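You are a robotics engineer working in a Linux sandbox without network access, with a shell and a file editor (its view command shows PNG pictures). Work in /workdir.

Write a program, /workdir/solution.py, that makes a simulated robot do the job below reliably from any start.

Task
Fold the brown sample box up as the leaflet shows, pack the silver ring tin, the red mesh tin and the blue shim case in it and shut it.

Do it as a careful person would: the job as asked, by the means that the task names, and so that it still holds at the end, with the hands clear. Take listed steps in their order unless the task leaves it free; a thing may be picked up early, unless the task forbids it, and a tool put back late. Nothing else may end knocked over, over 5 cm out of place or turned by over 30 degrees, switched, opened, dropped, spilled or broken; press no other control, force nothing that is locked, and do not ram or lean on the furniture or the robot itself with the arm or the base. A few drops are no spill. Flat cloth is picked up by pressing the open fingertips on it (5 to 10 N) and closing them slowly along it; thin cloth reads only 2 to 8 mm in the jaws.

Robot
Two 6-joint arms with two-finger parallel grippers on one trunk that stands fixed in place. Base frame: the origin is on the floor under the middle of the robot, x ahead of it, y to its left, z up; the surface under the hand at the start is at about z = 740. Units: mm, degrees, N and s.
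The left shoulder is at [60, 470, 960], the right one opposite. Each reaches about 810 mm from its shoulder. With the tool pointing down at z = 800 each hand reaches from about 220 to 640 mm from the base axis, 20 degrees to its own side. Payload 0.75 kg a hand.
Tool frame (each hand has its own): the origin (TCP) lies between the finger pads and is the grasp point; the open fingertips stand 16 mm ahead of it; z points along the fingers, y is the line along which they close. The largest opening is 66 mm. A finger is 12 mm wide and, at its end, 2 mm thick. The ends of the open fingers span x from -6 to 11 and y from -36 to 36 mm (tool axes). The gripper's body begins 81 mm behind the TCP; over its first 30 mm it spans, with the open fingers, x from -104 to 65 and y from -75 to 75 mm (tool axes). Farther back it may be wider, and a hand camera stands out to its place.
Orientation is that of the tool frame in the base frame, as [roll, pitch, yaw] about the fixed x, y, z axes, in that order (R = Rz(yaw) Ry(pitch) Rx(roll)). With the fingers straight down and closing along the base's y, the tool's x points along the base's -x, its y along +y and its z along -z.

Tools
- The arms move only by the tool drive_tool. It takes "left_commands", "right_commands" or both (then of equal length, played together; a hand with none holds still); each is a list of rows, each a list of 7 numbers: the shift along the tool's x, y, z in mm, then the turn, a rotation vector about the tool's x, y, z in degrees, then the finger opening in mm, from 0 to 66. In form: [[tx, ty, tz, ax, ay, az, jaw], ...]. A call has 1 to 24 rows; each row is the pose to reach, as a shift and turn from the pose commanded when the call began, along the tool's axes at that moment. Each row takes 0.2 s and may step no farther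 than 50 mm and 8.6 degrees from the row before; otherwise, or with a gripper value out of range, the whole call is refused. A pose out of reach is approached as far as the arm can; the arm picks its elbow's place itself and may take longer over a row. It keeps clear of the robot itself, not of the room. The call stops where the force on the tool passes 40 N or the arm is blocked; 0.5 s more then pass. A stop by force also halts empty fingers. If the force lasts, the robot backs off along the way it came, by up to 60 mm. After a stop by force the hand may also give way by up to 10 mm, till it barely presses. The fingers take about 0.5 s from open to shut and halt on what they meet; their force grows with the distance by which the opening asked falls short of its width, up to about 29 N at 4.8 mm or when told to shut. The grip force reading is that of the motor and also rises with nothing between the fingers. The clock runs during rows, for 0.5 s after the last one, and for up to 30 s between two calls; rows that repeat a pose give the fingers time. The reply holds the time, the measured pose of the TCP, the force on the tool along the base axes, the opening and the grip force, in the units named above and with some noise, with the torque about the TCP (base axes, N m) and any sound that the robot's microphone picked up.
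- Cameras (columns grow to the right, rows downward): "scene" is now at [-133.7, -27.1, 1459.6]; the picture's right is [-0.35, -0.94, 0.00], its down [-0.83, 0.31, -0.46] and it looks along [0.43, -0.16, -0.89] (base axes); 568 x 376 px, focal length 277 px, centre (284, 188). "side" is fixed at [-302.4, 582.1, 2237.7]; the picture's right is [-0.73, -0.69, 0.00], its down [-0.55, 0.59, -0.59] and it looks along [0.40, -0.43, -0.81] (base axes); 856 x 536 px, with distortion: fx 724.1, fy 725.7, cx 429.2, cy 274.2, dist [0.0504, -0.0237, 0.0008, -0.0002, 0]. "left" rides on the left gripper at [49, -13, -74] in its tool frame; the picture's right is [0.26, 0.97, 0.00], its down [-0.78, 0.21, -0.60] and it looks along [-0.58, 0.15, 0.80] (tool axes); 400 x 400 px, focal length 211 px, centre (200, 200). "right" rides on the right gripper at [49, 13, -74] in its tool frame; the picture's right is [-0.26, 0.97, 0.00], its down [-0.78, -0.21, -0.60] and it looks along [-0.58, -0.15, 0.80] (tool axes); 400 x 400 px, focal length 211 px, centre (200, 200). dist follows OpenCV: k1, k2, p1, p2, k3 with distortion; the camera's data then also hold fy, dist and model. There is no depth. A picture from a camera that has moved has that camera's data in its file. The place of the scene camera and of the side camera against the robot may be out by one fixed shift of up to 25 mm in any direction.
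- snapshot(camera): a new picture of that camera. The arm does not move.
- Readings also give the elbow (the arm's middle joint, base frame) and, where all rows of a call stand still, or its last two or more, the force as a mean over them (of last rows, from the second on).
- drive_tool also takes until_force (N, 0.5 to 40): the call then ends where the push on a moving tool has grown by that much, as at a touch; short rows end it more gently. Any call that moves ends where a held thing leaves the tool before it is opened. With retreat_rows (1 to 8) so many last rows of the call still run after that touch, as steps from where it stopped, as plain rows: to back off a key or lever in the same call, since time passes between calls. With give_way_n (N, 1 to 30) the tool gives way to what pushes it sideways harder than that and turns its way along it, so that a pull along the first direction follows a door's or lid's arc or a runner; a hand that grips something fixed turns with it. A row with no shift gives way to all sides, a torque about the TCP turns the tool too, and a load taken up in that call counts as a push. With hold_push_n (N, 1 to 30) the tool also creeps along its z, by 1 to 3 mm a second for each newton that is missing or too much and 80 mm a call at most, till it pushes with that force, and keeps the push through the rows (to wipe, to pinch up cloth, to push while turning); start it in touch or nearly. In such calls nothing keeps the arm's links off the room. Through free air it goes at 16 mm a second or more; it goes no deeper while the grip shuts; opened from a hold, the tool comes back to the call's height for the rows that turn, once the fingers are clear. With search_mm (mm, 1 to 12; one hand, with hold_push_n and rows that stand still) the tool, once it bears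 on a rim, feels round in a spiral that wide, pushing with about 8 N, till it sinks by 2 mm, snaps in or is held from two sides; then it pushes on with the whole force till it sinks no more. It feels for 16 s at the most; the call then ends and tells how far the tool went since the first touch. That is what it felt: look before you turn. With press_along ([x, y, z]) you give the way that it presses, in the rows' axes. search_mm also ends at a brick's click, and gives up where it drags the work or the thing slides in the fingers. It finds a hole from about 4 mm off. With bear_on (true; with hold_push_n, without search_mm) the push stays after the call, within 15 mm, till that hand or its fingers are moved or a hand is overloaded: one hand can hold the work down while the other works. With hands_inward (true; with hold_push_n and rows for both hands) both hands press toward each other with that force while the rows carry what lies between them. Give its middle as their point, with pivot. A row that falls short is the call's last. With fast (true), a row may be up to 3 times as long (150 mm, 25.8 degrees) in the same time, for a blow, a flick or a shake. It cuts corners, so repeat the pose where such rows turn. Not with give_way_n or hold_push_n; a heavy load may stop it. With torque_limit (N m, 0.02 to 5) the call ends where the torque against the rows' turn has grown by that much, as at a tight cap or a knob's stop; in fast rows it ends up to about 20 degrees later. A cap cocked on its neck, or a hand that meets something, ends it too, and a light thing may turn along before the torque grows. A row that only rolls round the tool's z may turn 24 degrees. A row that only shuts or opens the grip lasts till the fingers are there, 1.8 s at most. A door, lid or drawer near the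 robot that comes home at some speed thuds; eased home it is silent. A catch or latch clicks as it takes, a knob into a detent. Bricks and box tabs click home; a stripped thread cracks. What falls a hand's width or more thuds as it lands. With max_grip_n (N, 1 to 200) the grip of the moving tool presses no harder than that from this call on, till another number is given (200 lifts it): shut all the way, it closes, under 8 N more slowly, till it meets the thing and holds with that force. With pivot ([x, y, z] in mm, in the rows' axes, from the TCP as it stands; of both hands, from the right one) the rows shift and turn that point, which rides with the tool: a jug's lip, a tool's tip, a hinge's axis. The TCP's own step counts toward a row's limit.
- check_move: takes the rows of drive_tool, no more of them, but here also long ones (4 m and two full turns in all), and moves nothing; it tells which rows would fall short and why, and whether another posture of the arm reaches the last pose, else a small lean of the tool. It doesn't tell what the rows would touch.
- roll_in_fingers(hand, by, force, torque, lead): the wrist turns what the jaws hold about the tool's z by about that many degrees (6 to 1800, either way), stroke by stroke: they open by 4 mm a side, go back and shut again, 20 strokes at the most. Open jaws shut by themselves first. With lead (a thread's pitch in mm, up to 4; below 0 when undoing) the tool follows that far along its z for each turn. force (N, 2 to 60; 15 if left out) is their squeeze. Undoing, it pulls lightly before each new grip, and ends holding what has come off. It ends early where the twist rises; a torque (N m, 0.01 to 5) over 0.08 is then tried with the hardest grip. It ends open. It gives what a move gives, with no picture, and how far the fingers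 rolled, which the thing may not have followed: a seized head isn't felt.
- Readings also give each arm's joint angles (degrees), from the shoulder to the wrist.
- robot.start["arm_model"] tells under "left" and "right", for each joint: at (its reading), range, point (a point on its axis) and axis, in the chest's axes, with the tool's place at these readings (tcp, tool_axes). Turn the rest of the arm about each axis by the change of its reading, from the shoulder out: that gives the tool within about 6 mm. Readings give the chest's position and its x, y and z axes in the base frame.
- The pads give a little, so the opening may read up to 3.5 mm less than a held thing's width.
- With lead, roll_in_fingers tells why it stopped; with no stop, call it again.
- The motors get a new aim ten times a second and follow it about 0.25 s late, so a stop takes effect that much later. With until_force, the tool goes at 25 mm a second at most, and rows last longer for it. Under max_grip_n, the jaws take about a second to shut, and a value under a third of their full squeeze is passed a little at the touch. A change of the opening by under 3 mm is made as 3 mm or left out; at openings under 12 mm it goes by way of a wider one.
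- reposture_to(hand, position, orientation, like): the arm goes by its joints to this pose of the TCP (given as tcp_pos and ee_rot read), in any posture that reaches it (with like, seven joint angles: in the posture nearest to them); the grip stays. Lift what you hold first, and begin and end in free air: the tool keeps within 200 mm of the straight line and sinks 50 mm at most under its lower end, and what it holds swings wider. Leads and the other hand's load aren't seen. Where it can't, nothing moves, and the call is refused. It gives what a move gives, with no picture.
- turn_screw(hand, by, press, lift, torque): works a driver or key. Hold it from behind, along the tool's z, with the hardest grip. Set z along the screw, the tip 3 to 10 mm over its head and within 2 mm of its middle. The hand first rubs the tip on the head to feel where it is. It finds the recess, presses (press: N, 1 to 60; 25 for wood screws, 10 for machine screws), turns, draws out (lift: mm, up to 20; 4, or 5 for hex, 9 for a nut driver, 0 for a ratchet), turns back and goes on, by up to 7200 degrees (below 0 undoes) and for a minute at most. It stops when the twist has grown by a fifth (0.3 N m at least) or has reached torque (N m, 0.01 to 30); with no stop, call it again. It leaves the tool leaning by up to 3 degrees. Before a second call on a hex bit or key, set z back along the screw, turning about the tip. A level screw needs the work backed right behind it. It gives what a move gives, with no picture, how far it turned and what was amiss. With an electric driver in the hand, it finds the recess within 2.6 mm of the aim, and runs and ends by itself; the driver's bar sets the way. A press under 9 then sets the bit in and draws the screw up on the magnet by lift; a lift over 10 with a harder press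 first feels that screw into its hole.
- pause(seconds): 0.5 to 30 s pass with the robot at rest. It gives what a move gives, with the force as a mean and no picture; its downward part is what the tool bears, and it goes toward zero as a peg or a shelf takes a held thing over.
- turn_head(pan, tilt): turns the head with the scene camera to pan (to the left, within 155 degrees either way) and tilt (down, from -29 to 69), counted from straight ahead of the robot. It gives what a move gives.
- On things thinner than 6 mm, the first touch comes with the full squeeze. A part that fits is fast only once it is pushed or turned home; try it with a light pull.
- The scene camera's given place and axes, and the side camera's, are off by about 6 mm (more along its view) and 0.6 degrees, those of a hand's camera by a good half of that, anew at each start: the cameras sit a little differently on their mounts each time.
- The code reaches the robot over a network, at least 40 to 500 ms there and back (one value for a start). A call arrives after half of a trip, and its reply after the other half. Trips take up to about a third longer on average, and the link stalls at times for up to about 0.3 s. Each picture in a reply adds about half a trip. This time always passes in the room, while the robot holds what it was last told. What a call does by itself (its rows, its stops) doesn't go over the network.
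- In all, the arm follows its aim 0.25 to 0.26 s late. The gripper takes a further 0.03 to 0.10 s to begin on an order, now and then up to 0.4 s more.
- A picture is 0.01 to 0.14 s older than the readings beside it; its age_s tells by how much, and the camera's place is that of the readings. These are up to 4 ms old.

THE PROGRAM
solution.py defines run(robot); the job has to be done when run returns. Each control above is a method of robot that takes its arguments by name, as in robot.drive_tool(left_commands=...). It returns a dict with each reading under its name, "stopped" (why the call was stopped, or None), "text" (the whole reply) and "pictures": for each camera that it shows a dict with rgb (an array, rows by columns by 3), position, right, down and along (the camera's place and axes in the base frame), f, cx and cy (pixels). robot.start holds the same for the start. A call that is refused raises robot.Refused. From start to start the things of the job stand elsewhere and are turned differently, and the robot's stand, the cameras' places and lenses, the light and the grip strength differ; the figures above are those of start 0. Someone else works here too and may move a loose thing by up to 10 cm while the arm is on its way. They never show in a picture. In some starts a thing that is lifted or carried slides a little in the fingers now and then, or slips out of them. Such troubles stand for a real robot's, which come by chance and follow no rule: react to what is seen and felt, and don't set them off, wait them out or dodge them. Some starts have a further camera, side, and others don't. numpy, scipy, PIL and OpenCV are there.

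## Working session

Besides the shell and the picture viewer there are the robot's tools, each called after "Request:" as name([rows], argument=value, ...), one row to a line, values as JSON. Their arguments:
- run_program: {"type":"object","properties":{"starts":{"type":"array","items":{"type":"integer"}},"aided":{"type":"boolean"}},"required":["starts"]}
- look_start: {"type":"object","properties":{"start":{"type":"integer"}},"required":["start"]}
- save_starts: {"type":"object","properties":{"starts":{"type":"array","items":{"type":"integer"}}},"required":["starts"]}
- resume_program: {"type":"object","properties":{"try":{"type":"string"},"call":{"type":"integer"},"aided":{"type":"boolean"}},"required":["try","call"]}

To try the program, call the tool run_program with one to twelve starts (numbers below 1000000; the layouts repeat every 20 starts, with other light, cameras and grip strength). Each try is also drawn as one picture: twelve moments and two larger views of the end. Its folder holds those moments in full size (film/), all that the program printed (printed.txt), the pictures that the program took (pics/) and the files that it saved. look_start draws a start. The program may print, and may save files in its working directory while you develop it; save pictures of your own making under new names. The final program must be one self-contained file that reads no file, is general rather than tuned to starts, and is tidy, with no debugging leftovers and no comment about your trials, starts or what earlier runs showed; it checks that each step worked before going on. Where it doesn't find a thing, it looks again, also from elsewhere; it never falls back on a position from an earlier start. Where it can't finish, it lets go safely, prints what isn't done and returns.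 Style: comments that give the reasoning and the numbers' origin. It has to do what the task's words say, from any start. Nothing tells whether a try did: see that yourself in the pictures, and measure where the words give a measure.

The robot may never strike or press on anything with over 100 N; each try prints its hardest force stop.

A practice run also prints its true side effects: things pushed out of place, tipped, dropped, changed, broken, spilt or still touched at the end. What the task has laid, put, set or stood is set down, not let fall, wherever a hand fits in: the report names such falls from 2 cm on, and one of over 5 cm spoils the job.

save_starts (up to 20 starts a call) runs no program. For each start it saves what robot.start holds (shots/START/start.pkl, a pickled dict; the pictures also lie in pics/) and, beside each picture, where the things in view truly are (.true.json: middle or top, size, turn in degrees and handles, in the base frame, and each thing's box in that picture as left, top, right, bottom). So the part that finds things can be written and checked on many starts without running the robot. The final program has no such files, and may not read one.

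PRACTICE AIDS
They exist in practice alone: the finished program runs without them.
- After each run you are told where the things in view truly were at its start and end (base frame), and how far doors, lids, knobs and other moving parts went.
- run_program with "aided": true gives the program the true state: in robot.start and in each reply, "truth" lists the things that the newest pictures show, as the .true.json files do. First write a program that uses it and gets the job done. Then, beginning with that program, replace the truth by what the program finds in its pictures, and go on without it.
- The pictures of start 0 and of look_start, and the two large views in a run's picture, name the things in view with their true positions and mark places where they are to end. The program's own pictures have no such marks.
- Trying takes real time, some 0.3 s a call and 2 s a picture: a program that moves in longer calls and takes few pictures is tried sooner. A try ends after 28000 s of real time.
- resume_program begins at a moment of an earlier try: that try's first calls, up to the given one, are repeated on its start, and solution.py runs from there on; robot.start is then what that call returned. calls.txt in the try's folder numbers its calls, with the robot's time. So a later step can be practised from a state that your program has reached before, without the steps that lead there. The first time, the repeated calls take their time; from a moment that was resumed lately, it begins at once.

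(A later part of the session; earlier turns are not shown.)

```bash
cd /workdir && cat src/20_arm.py
```

```text
# ---------------------------------------------------------------- the arms

# Link lengths and the upper arm's crank angle, from the robot's arm model.
UPPER_ARM, FOREARM, HAND, CRANK = 305.9, 300.0, 199.8, 11.31
TIP = 16.0          # the fingertips stand this far ahead of the TCP
TIP_X = 3.5         # middle of the 10 mm wide fingertip, along the tool's x
OPEN = 66.0         # the largest opening
BENCH_END = 226.0   # y of the bench's left end, to which the places in the room are referred
# The joints are springs with friction. Stiffness (N m/rad), the lag that
# friction causes (degrees) and the sag (degrees per N m of weight) were
# identified from commanded against read joint angles.
STIFFNESS = vec(75, 265, 227, 78, 37, 10.4)
FRICTION_LAG = vec(0.24, 0.62, 0.46, 0.1, 0.08, 0.21)
SAG = vec(0, 0.147, 0.157, 0.3, 0.3, 0)


class Pose:
    """Where a hand is to be: TCP, axes, finger opening and the force it is to exert."""

    def __init__(self, p, axes, jaw=OPEN, force=NO_FORCE):
        self.p, self.axes, self.jaw, self.force = np.array(p, float), axes, jaw, force

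    def but(self, shift=NO_FORCE, jaw=None, force=None):
        """A copy that is shifted, or has another opening or force."""
        return Pose(self.p + shift, self.axes, self.jaw if jaw is None else jaw,
                    self.force if force is None else force)

    def at_height(self, z):
        return self.but(Z * (z - self.p[2]), force=NO_FORCE)

    def tip(self, finger=0):
        return self.p + self.axes @ vec(TIP_X, finger * self.jaw / 2, TIP)


def tip_at(point, axes, jaw=OPEN, finger=0, force=NO_FORCE):
    """Pose that puts a fingertip (+1 or -1 along the tool's y; 0: midway) on a point."""
    return Pose(point - axes @ vec(TIP_X, finger * jaw / 2, TIP), axes, jaw, force)


class Arm:
    """Kinematics, calibration and command bookkeeping of one arm."""

    def __init__(self, name):
        self.name = name
        self.side = 1 if name == "left" else -1
        self.shoulder = vec(60, 470 * self.side, 960)
        self.offset = np.zeros(6)       # true minus read joint angles
        self.mount = np.zeros(6)        # the camera's shift and turn on its mount
        self.going = np.zeros(6)        # which way each joint last moved
        self.trim = np.zeros(6)         # correction learnt from the readings
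        self.aim = self.joints = self.commanded = self.read = self.opening = None
        self.aside = 0.0                # how far the bench's left end lies beyond BENCH_END
        self.pinned = False             # whether the commanded pose is known exactly

    def forward(self, q):
        """TCP, tool axes and each joint's (point, axis)."""
        waist = turn(Z, q[0])
        elbow = self.shoulder + UPPER_ARM * waist @ vec(sin(q[1] + CRANK), 0, cos(q[1] + CRANK))
        fore = waist @ turn(Y, q[1] + q[2] - 90)
        wrist = elbow + FOREARM * fore[:, 0]
        rolled = fore @ turn(X, q[3])
        hand = rolled @ turn(Y, q[4]) @ turn(X, q[5])
        axes = np.stack([-hand[:, 2], hand[:, 1], hand[:, 0]], 1)
        links = [(self.shoulder, Z), (self.shoulder, waist[:, 1]), (elbow, waist[:, 1]),
                 (wrist, fore[:, 0]), (wrist, rolled[:, 1]), (wrist, hand[:, 0])]
        return wrist + HAND * axes[:, 2], axes, links

    def inverse(self, p, axes):
        """Joint angles for a pose, elbow up; the three wrist axes meet in one point."""
        w = p - HAND * axes[:, 2] - self.shoulder
        d = min(np.linalg.norm(w), UPPER_ARM + FOREARM - 1e-6)
        rise = np.degrees(np.arctan2(w[2], np.hypot(w[0], w[1])))
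        upper, lower = (np.degrees(np.arccos((a * a + d * d - b * b) / (2 * a * d)))
                        for a, b in ((UPPER_ARM, FOREARM), (FOREARM, UPPER_ARM)))
        shoulder, slope = 90 - rise - upper - CRANK, lower - rise
        fore = turn(Z, heading(w)) @ turn(Y, slope)
        z = fore.T @ axes[:, 2]
        roll, pitch = heading([-z[2], z[1]]), np.degrees(np.arccos(np.clip(z[0], -1, 1)))
        x = (fore @ turn(X, roll) @ turn(Y, pitch)).T @ axes[:, 0]
        return vec(heading(w), shoulder, slope + 90 - shoulder, roll, pitch, heading([-x[2], x[1]]))

    def bulk(self, pose):
        """Points over the hand and the forearm."""
        links = self.forward(self.inverse(pose.p, pose.axes))[2]
        middle = np.linspace(links[2][0], links[3][0], 10)
        return np.vstack([hand_points(pose)] + [middle + 32 * side for side in (X, -X, Y, -Y, Z, -Z)])

    def room(self, pose):
        """Margin to the room. The robot guards its base plate by its own readings, so
        the hand has to keep off that both where it is and where it is read to be."""
        read = Pose(*self.forward(self.reading_for(pose))[:2], pose.jaw)
        bulk = self.bulk(pose)
        return min(room_margin(bulk - self.aside * Y), plate_margin(bulk), plate_margin(hand_points(read)) - 5)

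    def weight_torque(self, q):
        """Torque of the links' weight on each joint (N m); the masses are those that explain the sag."""
        _, axes, links = self.forward(q)
        elbow, wrist = links[2][0], links[3][0]
        masses = ((self.shoulder + 0.7 * (elbow - self.shoulder), 0.8, 2),
                  (elbow + 0.55 * (wrist - elbow), 0.73, 3), (wrist + 120 * axes[:, 2], 0.85, 6))
        torque = np.zeros(6)
        for centre, kg, borne_by in masses:
            for j, (point, axis) in enumerate(links[:borne_by]):
                lever = (centre - point) / 1000
                torque[j] += 9.81 * kg * (lever[0] * axis[1] - lever[1] * axis[0])
        return torque

    def reading_for(self, pose):
        """The joint readings at which the hand truly has this pose."""
        return self.inverse(pose.p, pose.axes) - self.offset

    def spare(self, pose):
        """Degrees left to the nearest joint limit, stretched elbow or straight wrist. The bounds lie a
        little inside the arm model's ranges, to leave room for the command's lead."""
        q = self.reading_for(pose)
        return min(68 - q[1], q[2] - 36, 172 - q[2], 150 - abs(q[3]), q[4] - 8, 122 - q[4], 168 - abs(q[5]))

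    def aloft(self, pose, height):
        """The pose raised to this height, or as far toward it as the arm reaches."""
        raised = (pose.at_height(z) for z in np.arange(height, pose.p[2], -12))
        return next((p for p in raised if self.spare(p) > min(self.spare(pose) - 1, -1)), pose)

    def true_pose(self, read=None, offset=None):
        """Where the hand is, by the readings and the calibration."""
        read = self.read if read is None else read
        offset = self.offset if offset is None else offset
        p, axes, _ = self.forward(read + offset)
        return Pose(p, axes, self.opening)

    def command_for(self, pose):
        """Next command: leads the aim by the sag, the friction's lag and the spring travel that the wanted
        force needs. The lag changes sides as a joint turns back, and a trim fades within 12 degrees of
        where it was learnt."""
        q = self.reading_for(pose)
        self.going = np.clip(self.going + (q - self.joints) / 0.15, -1, 1)
        self.trim = self.trim * np.exp(-np.abs(q - self.joints).max() / 12)
        self.joints = q
        tip = pose.tip()
        push = [np.cross(axis, tip - point) @ pose.force / 1000 for point, axis in self.forward(q)[2]]
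        lead = -SAG * self.weight_torque(q) + FRICTION_LAG * self.going + np.degrees(push / STIFFNESS)
        return self.forward(q + lead + self.trim)[:2]

    def between(self, start, end, step):
        """Evenly spaced poses on the straight way to `end`. A row may turn 8.6 degrees; 6.5, and 3 N more
        force, leave room for the lead."""
        spin = to_rotvec(start.axes.T @ end.axes)
        swing = np.abs(self.reading_for(end) - self.reading_for(start)).max()
        count = 1 + int(max(np.linalg.norm(end.p - start.p) / step, np.linalg.norm(spin) / 6.5, swing / 12,
                            np.linalg.norm(end.force - start.force) / 3))
        return [Pose(start.p + (end.p - start.p) * f, start.axes @ from_rotvec(spin * f), end.jaw,
                     start.force + (end.force - start.force) * f) for f in np.arange(1, count + 1) / count]

    def swing(self, start, end):
        """Poses along the way by the joints, which never winds the wrist the wrong way round."""
        a, b = (self.inverse(pose.p, pose.axes) for pose in (start, end))
        count = 1 + int(max(np.abs(b - a).max() / 5, np.linalg.norm(end.p - start.p) / 30))
        return [Pose(*self.forward(a + (b - a) * f)[:2], end.jaw) for f in np.arange(1, count + 1) / count]

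    def camera(self, pose=None, mount=None):
        """The hand camera for a true tool pose; its nominal mount is the task's."""
        pose = self.true_pose() if pose is None else pose
        mount = self.mount if mount is None else mount
        s = self.side
        axes = vec((0.2562 * s, -0.7757, -0.5769), (0.9666, 0.2056 * s, 0.1526 * s), (0, -0.5968, 0.8024))
        return Camera(pose.p + pose.axes @ (vec(48.7, -12.8 * s, -73.8) + mount[:3]),
                      pose.axes @ from_rotvec(mount[3:]) @ axes)


def finger_points(pose, fingers=(1, -1)):
    """Points along the four edges of the tapering fingers, which toe in by 5 degrees."""
    back = np.r_[0:40:2.0, 40:85:8.0]
    edges = [np.stack([x + flare * back, s * (pose.jaw / 2 + y + taper * back), TIP - back], 1)
             for s in fingers for x, flare in ((-1.6, -0.34), (8.5, 0.2)) for y, taper in ((0, 0.09), (2, 0.38))]
    return pose.p + np.vstack(edges) @ pose.axes.T


# Rail, the bracket on one side of it, the camera on the other, and the wrist (tool axes).
BODY = np.array([point for block in (((-35, 30), (-75, 75), (-115, -81)), ((-104, -35), (-25, 25), (-135, -81)),
                                     ((35, 65), (-28, 28), (-100, -70)), ((-35, 35), (-35, 35), (-225, -115)))
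                 for point in product(*[np.linspace(a, b, 2 + int((b - a) / 18)) for a, b in block])])


def hand_points(pose):
    return np.vstack([finger_points(pose), pose.p + BODY @ pose.axes.T])


def gap(points, others):
    return cKDTree(points).query(others)[0].min()


def clearance(tree, points):
    """Least distance of the points from those in the tree; infinite beyond 60 mm."""
    return tree.query(points, distance_upper_bound=60)[0].min()


def plate_margin(points):
    """How far these points keep off the robot's own base plate, which overhangs the bench."""
    return np.maximum(points[:, 0] - 178, points[:, 2] - 845).min()


def room_margin(points):
    """How far these points keep off the higher cart at the bench's left end, the wall, and the corner where
    the leaflet leans. The bounds enclose them as the cameras show them, with that end at BENCH_END."""
    x, y, z = points.T
    cart = np.max([BENCH_END + 17 - y, z - 815, 285 - x], 0)
    foot = x - 0.3 * (z - TABLE)
    leaflet = np.max([y + 290, 0.9 * (y + 540 - 0.5 * foot), 405 - foot, z - 1005], 0)
    return np.min([cart, leaflet, 740 - x])


class Rig:
    """Both arms on the robot: turns true poses into drive_tool rows."""

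    def __init__(self, robot):
        self.robot = robot
        self.left, self.right = self.arms = Arm("left"), Arm("right")
        self.clicks = 0
        self.take(robot.start)
        for arm in self.arms:
            self.restart(arm)

    def take(self, reply):
        """Keep the readings of a reply, and count the clicks heard."""
        self.reply = reply
        self.clicks += (reply.get("heard") or "").count("click")
        for arm in self.arms:
            axes = Rotation.from_euler("xyz", reply[arm.name + "_ee_rot"], degrees=True).as_matrix()
            arm.read = arm.inverse(vec(*reply[arm.name + "_tcp_pos"]), axes)
            arm.opening = reply[arm.name + "_opening"]

    @staticmethod
    def restart(arm):
        """After a stop both arms go slack where they are: each is then commanded to its
        measured pose, plus the lead that keeps it from sagging."""
        jaw = arm.opening if arm.aim is None else arm.aim.jaw
        arm.aim, arm.pinned = arm.true_pose().but(jaw=min(jaw, OPEN)), False
        arm.joints, arm.commanded = arm.read, arm.forward(arm.read - SAG * arm.weight_torque(arm.read))[:2]

    def pin(self, arm, pose):
        """Go to a pose given outright, so that the commanded pose is known exactly."""
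        p, axes = arm.command_for(pose)
        angles = Rotation.from_matrix(axes).as_euler("xyz", degrees=True)
        with suppress(self.robot.Refused):
            self.take(self.robot.reposture_to(hand=arm.name, position=p.tolist(), orientation=angles.tolist(),
                                              like=self.reply[arm.name + "_joint angles"]))
            arm.aim, arm.commanded, arm.pinned = pose.but(jaw=arm.aim.jaw), (p, axes), True

    def play(self, paths, resumes=5, **options):
        """Play one pose a row, for one or both arms. The robot also stops when card that it
        took to be held slides between the fingers; up to `resumes` times the move then goes on."""
        for arm, path in paths.items():
            if min(map(arm.spare, path)) < min(-4, arm.spare(arm.aim) - 2):
                raise Trouble(f"a pose is out of the {arm.name} arm's reach")
        length = max(map(len, paths.values()))
        paths = {arm: path + path[-1:] * (length - len(path)) for arm, path in paths.items()}
        for first in range(0, length, 24):
            before = {arm: dict(vars(arm)) for arm in paths}
            rows = {arm.name + "_commands": self.rows(arm, path[first:first + 24]) for arm, path in paths.items()}
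            try:
                self.take(self.robot.drive_tool(**rows, **options))
            except self.robot.Refused as refusal:
                for arm, state in before.items():
                    vars(arm).update(state)
                raise Trouble(f"the robot refused a move: {refusal}") from refusal
            for arm in paths:
                if f"{arm.name} hand out of reach" in self.reply["text"]:
                    self.restart(arm)
            if self.reply["stopped"]:
                waiting = {arm: arm.aim for arm in self.arms if arm not in paths}
                for arm in self.arms:
                    self.restart(arm)
                slid = re.search(r"row (\d+).*left the tool", self.reply["stopped"])
                if not (slid and resumes):
                    raise Stopped(self.reply["stopped"])
                for arm, pose in waiting.items():
                    self.move(arm, pose)
                k = min(first + int(slid[1]), length) - 1
                return self.play({arm: arm.between(arm.aim, path[k], 10) + path[k + 1:] for arm, path in paths.items()},
                                 resumes - 1, **options)

    @staticmethod
    def rows(arm, path):
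        """drive_tool's rows for a path: each counts from the pose commanded when the call begins."""
        rows, (p0, axes0) = [], arm.commanded
        for arm.aim in path:
            p, axes = arm.commanded = arm.command_for(arm.aim)
            rows.append([*(axes0.T @ (p - p0)).tolist(), *to_rotvec(axes0.T @ axes).tolist(),
                         float(np.clip(arm.aim.jaw, 0, OPEN))])
        return rows

    @staticmethod
    def line(arm, poses, step, start=None):
        """The poses of straight moves through these ones."""
        path, last = [], start or arm.aim
        for pose in poses:
            path += arm.between(last, pose, step)
            last = pose
        return path

    def move(self, arm, *poses, step=25.0, **options):
        """Straight moves through these poses, `step` mm a row."""
        self.play({arm: self.line(arm, poses, step)}, **options)

    def settle(self, arm, tolerance=1.2):
        """In free air: correct the command if the readings show the hand off its aim. A joint
        that fell short is led farther; one that ran past is turned round against its friction."""
        for _ in range(2):
            if np.linalg.norm(arm.true_pose().tip() - arm.aim.but(jaw=arm.opening).tip()) < tolerance:
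                return
            error = arm.joints - arm.read
            error[np.abs(error) < 0.1] = 0
            arm.trim = arm.trim + np.where(error * arm.going > 0, 0.7 * error, 0) * (1, 1, 1, 0.4, 1, 0.4)
            arm.going = np.where(error != 0, np.sign(error), arm.going)
            self.play({arm: [arm.aim] * 2})

    def home_in(self, arm, tolerance=1.5):
        """Against a springy load: lead the joints by what they fall short of their aim."""
        for _ in range(2):
            if np.linalg.norm(arm.true_pose().tip() - arm.aim.but(jaw=arm.opening).tip()) < tolerance:
                return
            arm.trim = arm.trim + np.clip(0.8 * (arm.joints - arm.read), -1, 1) * (1, 1, 1, 0.4, 1, 0)
            self.play({arm: [arm.aim] * 2})

    def lean_in(self, arm, way, tolerance=2.0):
        """Push a little harder, and again, for as long as the hand falls short along `way`."""
        for _ in range(6):
            short = arm.aim.but(jaw=arm.opening).tip() - arm.true_pose().tip()
            if short @ way < tolerance:
                return
            self.play({arm: [arm.aim.but(force=arm.aim.force + 1.2 * unit(short))] * 2})

    def pause(self, seconds):
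        self.take(self.robot.pause(seconds=seconds))

    def picture(self, arm):
        """A hand's picture, with the calibrated camera in place of the one given."""
        shot = self.robot.snapshot(camera=arm.name)["pictures"][arm.name]
        camera = arm.camera()
        camera.lens = shot["f"], shot["cx"], shot["cy"]
        return Picture(shot["rgb"], camera, [each.true_pose() for each in self.arms])

    def overview(self, pan, tilt):
        """The head camera's picture, with the head turned this way."""
        self.take(self.robot.turn_head(pan=pan, tilt=tilt))
        shot = self.robot.snapshot(camera="scene")["pictures"]["scene"]
        axes = np.stack([shot["right"], shot["down"], shot["along"]], 1)
        return Picture(shot["rgb"], Camera(vec(*shot["position"]), axes, (shot["f"], shot["cx"], shot["cy"])))
```

```bash
cd /workdir && cat src/68_lid.py src/69_main.py
```

```text
    # ---- the lid

    @staticmethod
    def on_front(box, height, jaw, aside=0):
        """The right hand astride the locked front wall, upright or leant `aside` to the right."""
        yaw = box.yaw + (-90 if aside else 90)
        return tip_at(box.point(-65.7, -15 - aside, height), tool(yaw, aside, box.yaw - 90), jaw)

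    def drag(self, goal):
        """Take the tray by its locked front wall and slide it to a place, within the same limits as a
        slide."""
        rig, arm = self.rig, self.right
        for mm, degrees in ((12, 4.5), (9, 3.5), (11, 4), (12, 4.5), (12, 4.5)):
            self.find_box(arm)
            if self.box.near(goal, mm, degrees):
                return
            self.travel(arm, self.on_front(self.box, 28, 34), step=12)
            rig.move(arm, *[arm.aim.but(jaw=0)] * 2, max_grip_n=15)
            places = np.linspace(self.box.place, goal, 12)
            rig.move(arm, *[self.on_front(self.box.but(place), 28, 0) for place in places])
            rig.home_in(arm)
            show(arm, "dragged")
            self.box = self.box.but(goal)
            self.release_tray()
        raise Trouble("the tray could not be slid into reach")

    @staticmethod
    def astride_lid(arm, finger, lean, edge, box, newtons=0.0, jaw=OPEN, overlap=17):
        """Open fingers astride the lid's side edge, `edge` from its middle, with `finger` behind it."""
        along = -sin(lean) * level(box.yaw + 90 * arm.side) - cos(lean) * Z
        axes = fork_axes(along, arm.side * finger * np.cross(box.way("lid"), along))
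        tip = box.on("lid", 85, arm.side * edge, -CARD / 2) + overlap * along
        tip[2] = max(tip[2], TABLE + 2)
        return tip_at(tip, axes, jaw, finger, newtons * box.normal("lid"))

    def fork_for_lid(self, arm, edge, boxes):
        """Chooses how the hand is to take the lid through these states of the box; gives the function for
        its poses."""
        outward = level(self.box.yaw + 90 * arm.side)
        option, _ = self.choose(arm, product((1, -1), (48, 42, 36, 30)), lambda finger, lean: [
            self.astride_lid(arm, finger, lean, edge, box, jaw=jaw).but(out * outward)
            for box, out, jaw in [(boxes[0], 26, OPEN)] + [(box, 0, OPEN) for box in boxes] + [(boxes[0], 0, 16)]])
        note("fork", option)
        return partial(self.astride_lid, arm, *option, edge)

    def grip_tray(self, aside=0):
        """Hold the tray by its front wall with the right hand; leant aside, that leaves the left one more
        room."""
        pose = self.on_front(self.box, 28, 34, aside)
        self.travel(self.right, pose.but(-30 * pose.axes[:, 2]))
        self.rig.move(self.right, pose, pose, step=8)
        self.rig.move(self.right, *[pose.but(jaw=0)] * 2, max_grip_n=22)

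    def release_tray(self):
        arm = self.right
        loose = arm.aim.but(jaw=30, force=NO_FORCE)
        self.rig.move(arm, loose, loose, loose, loose.but(-45 * loose.axes[:, 2]), step=10)

    def crease_back(self):
        """Fold the back wall up and lay it back. The right hand rocks the tray up by 10 degrees about its
        front edge, which lifts the lid off the bench for a finger to get under it. The crease then keeps
        the lid about 12 degrees up, so that a finger also gets under the wings and the flap, which are too
        narrow to be kinked by friction."""
        self.drag(self.station("flap"))
        rig, arm, box = self.rig, self.left, self.box
        outward, ups = level(box.yaw + 90), box.but(back=6).folding({"back": 90, "lid": 7}, 5)
        self.grip_tray()
        fork = self.fork_for_lid(arm, 121.7, ups)
        upright, edge, tilt = self.right.aim, box.point(-70.5, 0), turn(-outward, 10)
        rig.move(self.right, Pose(edge + tilt @ (upright.p - edge), tilt @ upright.axes, 0), step=3)
        show(self.right, "tilted")
        under = fork(box.but(back=6))
        self.travel(arm, under.but(28 * outward + 25 * Z))
        rig.move(arm, under.but(22 * outward), under, step=10)
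        show(arm, "under")
        rig.move(self.right, upright.but(force=-3 * Z), step=3)
        show(arm, "lowered")
        rig.move(arm, *[fork(b, min(k / 2, 2.2)) for k, b in enumerate(ups)])
        show(arm, "raised")
        downs = [fork(b, np.interp(b.angles["back"], (30, 50), (-1.5, 0)), 16, 12)
                 for b in ups[-1].folding({"back": 4, "lid": 0}, 6)]
        rig.move(arm, *downs, downs[-1])
        show(arm, "laid back")
        free = fork(box.but(back=5), 0, 50, 12)
        rig.move(arm, free, free, free, free.but(30 * outward + 10 * Z))
        show(arm, "released")
        self.release_tray()
        self.go_home(self.right)
        self.box = box.but(back=12)
        self.measure(arm, {"back": (0, 50)}, 150, 60, 220)
        if self.box.angles["back"] < 7:
            raise Trouble("the lid does not stand off the bench")

    def plan_tab(self, arm, name, alongs, spots):
        """How the hand is to fold a wing or the flap, and where the other one pins the lid."""
        outward = turn(Z, self.box.yaw) @ PANELS[name].way
        (along, sideways, lean, finger), work = self.choose(
            arm, product(alongs, (0, -12, 12, -24, 24), (48, 42, 36), (1, -1)), lambda along, sideways, lean, finger: [
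                self.behind(self.box.but(**{name: a}), name, along, *self.across_hinge(name, finger, lean, sideways))
                .but(out * outward) for a, out in ((25, 30), (25, 0), (60, 0), (110, 0), (160, 0))])
        note(name, along, sideways, lean, finger)
        ways = [[self.box.point(*spot, CARD)] for spot in spots]
        pose = self.pressing_pose(self.other(arm), ways, (25, 32, 40, 18), work)
        return along, partial(self.across_hinge, name, finger, sideways=sideways), lean, pose

    def fold_tab(self, arm, name, station, alongs, spots, pushes, seconds, least):
        """Fold a wing or the flap by `pushes` of (angle, force), and farther if it then rests under `least`."""
        holder, ranges = self.other(arm), {"back": (0, 27), name: (0, 120)}
        if not self.box.near(self.station(station), 12, 4.5):
            self.go_home(self.left)
            self.drag(self.station(station))
        for more in (0, 10, 20):
            self.go_home(holder)
            # With the lid pressed flat, the set of the back crease rocks the tray up.
            self.box = self.box.but(base=self.box.angles["back"], **{name: max(self.box.angles[name], 25)})
            along, hand, lean, pose = self.plan_tab(arm, name, alongs, spots)
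            stages = [({}, 0, lean)] + [({name: angle + more}, newtons, lean) for angle, newtons in pushes]
            pin = partial(self.press, holder, pose, 28, 6 * turn(Z, self.box.yaw) @ PANELS[name].way, 45)
            try:
                self.fold_over(arm, name, along, hand, stages, seconds, pin)
            finally:
                self.box = self.box.but(base=0)
            self.lift_off(holder)
            self.go_home(holder)
            self.measure(arm, ranges, *PANELS[name].hinge[:2], slant=10)
            if self.box.angles[name] >= least:
                return
        raise Trouble(f"the {name} does not stay up")

    def fold_wing(self, arm):
        """A wing has to rest at 86 degrees or more to pass inside the side wall; held at 154, it rests at
        about 94."""
        self.fold_tab(arm, f"{arm.name} wing", "flap" if arm is self.left else "lid", (0,),
                      ((180, 5 * arm.side), (195, 0)), [(70, 7.5), (154, 6)], SETTING_TIME, 86)

    def fold_flap(self):
        """The lid has no catch: the flap holds it shut by springing against the inner wall. So the flap is
        folded only briefly, to rest at about 60 degrees; from 80 on it would not press at all."""
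        self.fold_tab(self.left, "flap", "flap", (30, 10), ((185, -30), (175, -35)), [(75, 9), (102, 4.5)], 1, 44)

    def raise_back(self):
        """Hold the back wall upright until it keeps about 47 degrees: open enough for packing, and easy to
        shut."""
        self.drag(self.station("lid"))
        rig, arm, box = self.rig, self.left, self.box
        outward, ups = level(box.yaw + 90), [box] + box.folding({"back": 90, "lid": 7}, 5)
        self.grip_tray(38)
        fork = self.fork_for_lid(arm, 87, ups)
        under = fork(box).but(-4 * Z)
        self.travel(arm, under.but(24 * outward), step=12)
        rig.move(arm, under, step=8)
        show(arm, "under")
        rig.move(arm, *[fork(b, min(k / 2, 2.4)) for k, b in enumerate(ups)])
        show(arm, "raised")
        rig.pause(SETTING_TIME)
        downs = [fork(b) for b in ups[-1].folding({"back": 40, "lid": 0}, 6)]
        rig.move(arm, *downs, downs[-1].but(-70 * downs[-1].axes[:, 2]))
        show(arm, "released")
        self.release_tray()
        self.go_home(self.right)
        self.box = box.but(back=47)
        self.measure(arm, {"back": (5, 80)}, 70, 0, 240, 0)
        if self.box.angles["back"] < 30:
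            raise Trouble("the back wall does not stay up")

    @staticmethod
    def on_lid(sideways, box, short, jaw, tilt, backward=0.0, down=0.0):
        """One finger on the lid's outside, `short` of its ridge with the flap, the other one `jaw`
        ahead of it. The hand leans `sideways` to the left and by `tilt` toward the back."""
        axes = turn(level(box.yaw + 90), tilt) @ tool(box.yaw - 90, sideways, box.yaw + 90)
        slope = max(box.angles["back"] + box.angles["lid"], 90 - tilt)
        tip = box.on("lid", PANELS["lid"].width, 0, -CARD / 2) - short * (cos(slope) * level(box.yaw) + sin(slope) * Z)
        return tip_at(tip, axes, jaw, 1, backward * level(box.yaw) - down * Z)

    @staticmethod
    def astride_ridge(box, short, beyond):
        """Opening and tilt that put the other finger on the flap, `beyond` the ridge."""
        chord = box.on("flap", beyond, 0, -CARD / 2) - box.on("lid", PANELS["lid"].width - short, 0, -CARD / 2)
        return np.linalg.norm(chord), np.degrees(np.arcsin(unit(chord)[2]))

    def shutting(self, sideways):
        """The left hand's poses for shutting the lid, in five parts: one finger brings the lid over, the
        other one closes on the flap so that the ridge between them is nested, the lid is lowered to 66
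        degrees, where the flap's edge is just over the front wall, the flap is bent square, and it is
        tucked in behind the wall."""
        at, box = partial(self.on_lid, sideways), self.box
        springy = box.angles["flap"]

        def astride(lid, flap, short, beyond, *force):
            """Pose for these angles, fingers' places and (backward, down) force."""
            there = box.but(back=89, lid=lid, flap=flap)
            return at(there, short, *self.astride_ridge(there, short, beyond), *force)

        def through(make, *stations):
            return [make(*values) for a, b in zip(stations, stations[1:])
                    for values in np.linspace(a, b, 2 + int(np.abs(np.subtract(a, b)).max() / 4))[1:]]
        ups = box.folding({"back": 90, "lid": 20}, 5)
        jaw, tilt = self.astride_ridge(ups[-1].but(flap=springy + 5), 13, 15)
        over = [at(box, 13, 60, 0).but(14 * level(box.yaw))] + [
            at(b, 13, 60, tilt * (k / len(ups)) ** 2, -min(k, 2.2)) for k, b in enumerate([box] + ups)]
        nest = [at(ups[-1], 13, gap, tilt, -2, 1) for gap in np.linspace(56, jaw, 6)]
        nest.append(astride(20, springy + 10, 13, 15, -1.5, 3.5))
        lower = through(astride, (20, springy + 10, 13, 15, -1.5, 3.5), (45, springy + 10, 14, 15, -0.5, 3),
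                        (66, springy + 5, 18, 15, 0, 2.2))
        bend = through(astride, (66, springy + 5, 18, 15, 0, 2.2), (66, springy + 3, 36, 22, 0, 2.2),
                       (66, 96, 40, 22, 4.5, 3))
        tuck = through(astride, (66, 96, 40, 22, 4.5, 3), (72, 96, 40, 22, 4, 3), (78, 92, 40, 20, 3.2, 3))
        return over, nest, lower, bend, tuck

    def backstop(self, lean, tilt):
        """A path of one pose: the right hand's shut fingertips against the back wall, high enough that the
        box cannot tip."""
        yaw = self.box.yaw
        return [tip_at(self.box.point(76.5, 0, 33), turn(level(yaw + 90), tilt) @ tool(yaw, lean, yaw - 90), 0)]

    def shut(self):
        """The left hand shuts the lid. The right one first holds the tray, then stands behind the
        back wall and takes the push that tucks the flap in."""
        self.go_home(self.right)
        self.measure(self.left, {"back": (25, 95), "lid": (0, 95)}, 70, 0, 240, 0)
        if self.box.angles["lid"] > 25:
            raise Trouble("the lid has sprung open")
        rig, arm, holder, box = self.rig, self.left, self.right, self.box
        backward, height = level(box.yaw), box.points()[:, 2].max() + TIP + 12
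        self.grip_tray(38)

        def reach(sideways):
            over, nest, *_ = self.shutting(sideways)
            return [over[0].at_height(height)] + over + nest
        (sideways,), _ = self.choose(arm, product((20, 26, 30)), reach)
        over, nest, lower, bend, tuck = self.shutting(sideways)
        note("ridge", sideways)
        self.travel(arm, over[0], height, step=12)
        rig.move(arm, *over)
        show(arm, "over")
        rig.move(arm, *nest)
        show(arm, "nested")
        self.release_tray()
        self.go_home(holder)
        show(arm, "alone")
        rig.move(arm, *lower)
        show(arm, "lower")
        self.box = box.but(back=89, lid=66)
        _, (stop,) = self.choose(holder, product((35, 42), (15, 20)), self.backstop, lower[-1:] + bend + tuck)
        self.travel(holder, stop.but(12 * backward - 50 * stop.axes[:, 2]), TABLE + 90)
        rig.move(holder, stop.but(12 * backward), stop.but(1 * backward), step=8)
        rig.settle(holder)
        show(holder, "backstop")
        save("backstop")

        def against_stop(poses, step):
            """The backstop answers three fifths of the push; the bench's and the joints' friction do the rest."""
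            path = rig.line(arm, poses, step)
            rig.play({arm: path, holder: [stop.but(force=-0.6 * (pose.force @ backward) * backward) for pose in path]})
        for poses in (bend, tuck):
            against_stop(poses, 5)
            show(arm, "tuck"), show(holder, "tuck")
            rig.home_in(holder)
            rig.home_in(arm)
            show(arm, "homed"), show(holder, "homed")
        # The finger on the flap opens out of the way, and the other one presses the lid down flush.
        at = partial(self.on_lid, sideways)
        entered, flush = box.but(back=88, lid=80), box.but(back=88, lid=92)
        against_stop([at(entered, 40, 50, -8, 0, 3), at(entered, 40, 62, 5, 0, 3), at(flush, 38, 62, 5, 0, 5)], 3)
        show(arm, "pressed")
        rig.move(holder, stop.but(10 * backward))
        rig.pause(SETTING_TIME)
        self.lift_off(arm, holder)
        show(arm, "off")
        self.box = box.but(back=88, lid=90, flap=88)
        self.check_lid()

    def check_lid(self):
        """See that the lid lies within 8 degrees of level, once it has had time to spring up."""
        self.go_home(self.right)
        self.rig.pause(5)
        self.find_box(self.left, 0)
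        self.measure(self.left, {"back": (35, 95), "lid": (30, 95)}, 0, 60, 220)
        if self.box.angles["back"] + self.box.angles["lid"] < 172:
            raise Trouble("the lid does not stay shut")
        self.go_home(self.left)

    # ---- the whole job

    def steps(self):
        """The leaflet's steps in their order, each with what it achieves."""
        left, right = self.left, self.right
        return [("finding the box", self.calibrate),
                ("making room", self.clear_bench),
                *[(f"the {arm.name} side", self.raise_side, arm) for arm in (right, left)],
                *[(f"the {arm.name} {end} ear", self.fold_ear, arm, end)
                  for end in ("front", "back") for arm in (left, right)],
                ("the front wall", self.fold_front),
                ("the back wall's crease", self.crease_back),
                ("the left wing", self.fold_wing, left),
                ("the flap", self.fold_flap),
                ("the right wing", self.fold_wing, right),
                ("the back wall", self.raise_back),
                *[(f"packing the {item.name}", self.pack, item) for item in self.items],
                ("shutting the lid", self.shut)]


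def run(robot):
    """Do the steps in turn; if one fails for good, the hands have let go and the rest is named."""
    job = Job(robot)
    steps = job.steps()
    for done, (_, step, *arguments) in enumerate(steps):
        try:
            job.persist(step, *arguments)
        except Trouble:
            print("Not done:", ", ".join(name for name, *_ in steps[done:]))
            return
    print("The box is folded, packed and shut.")
```

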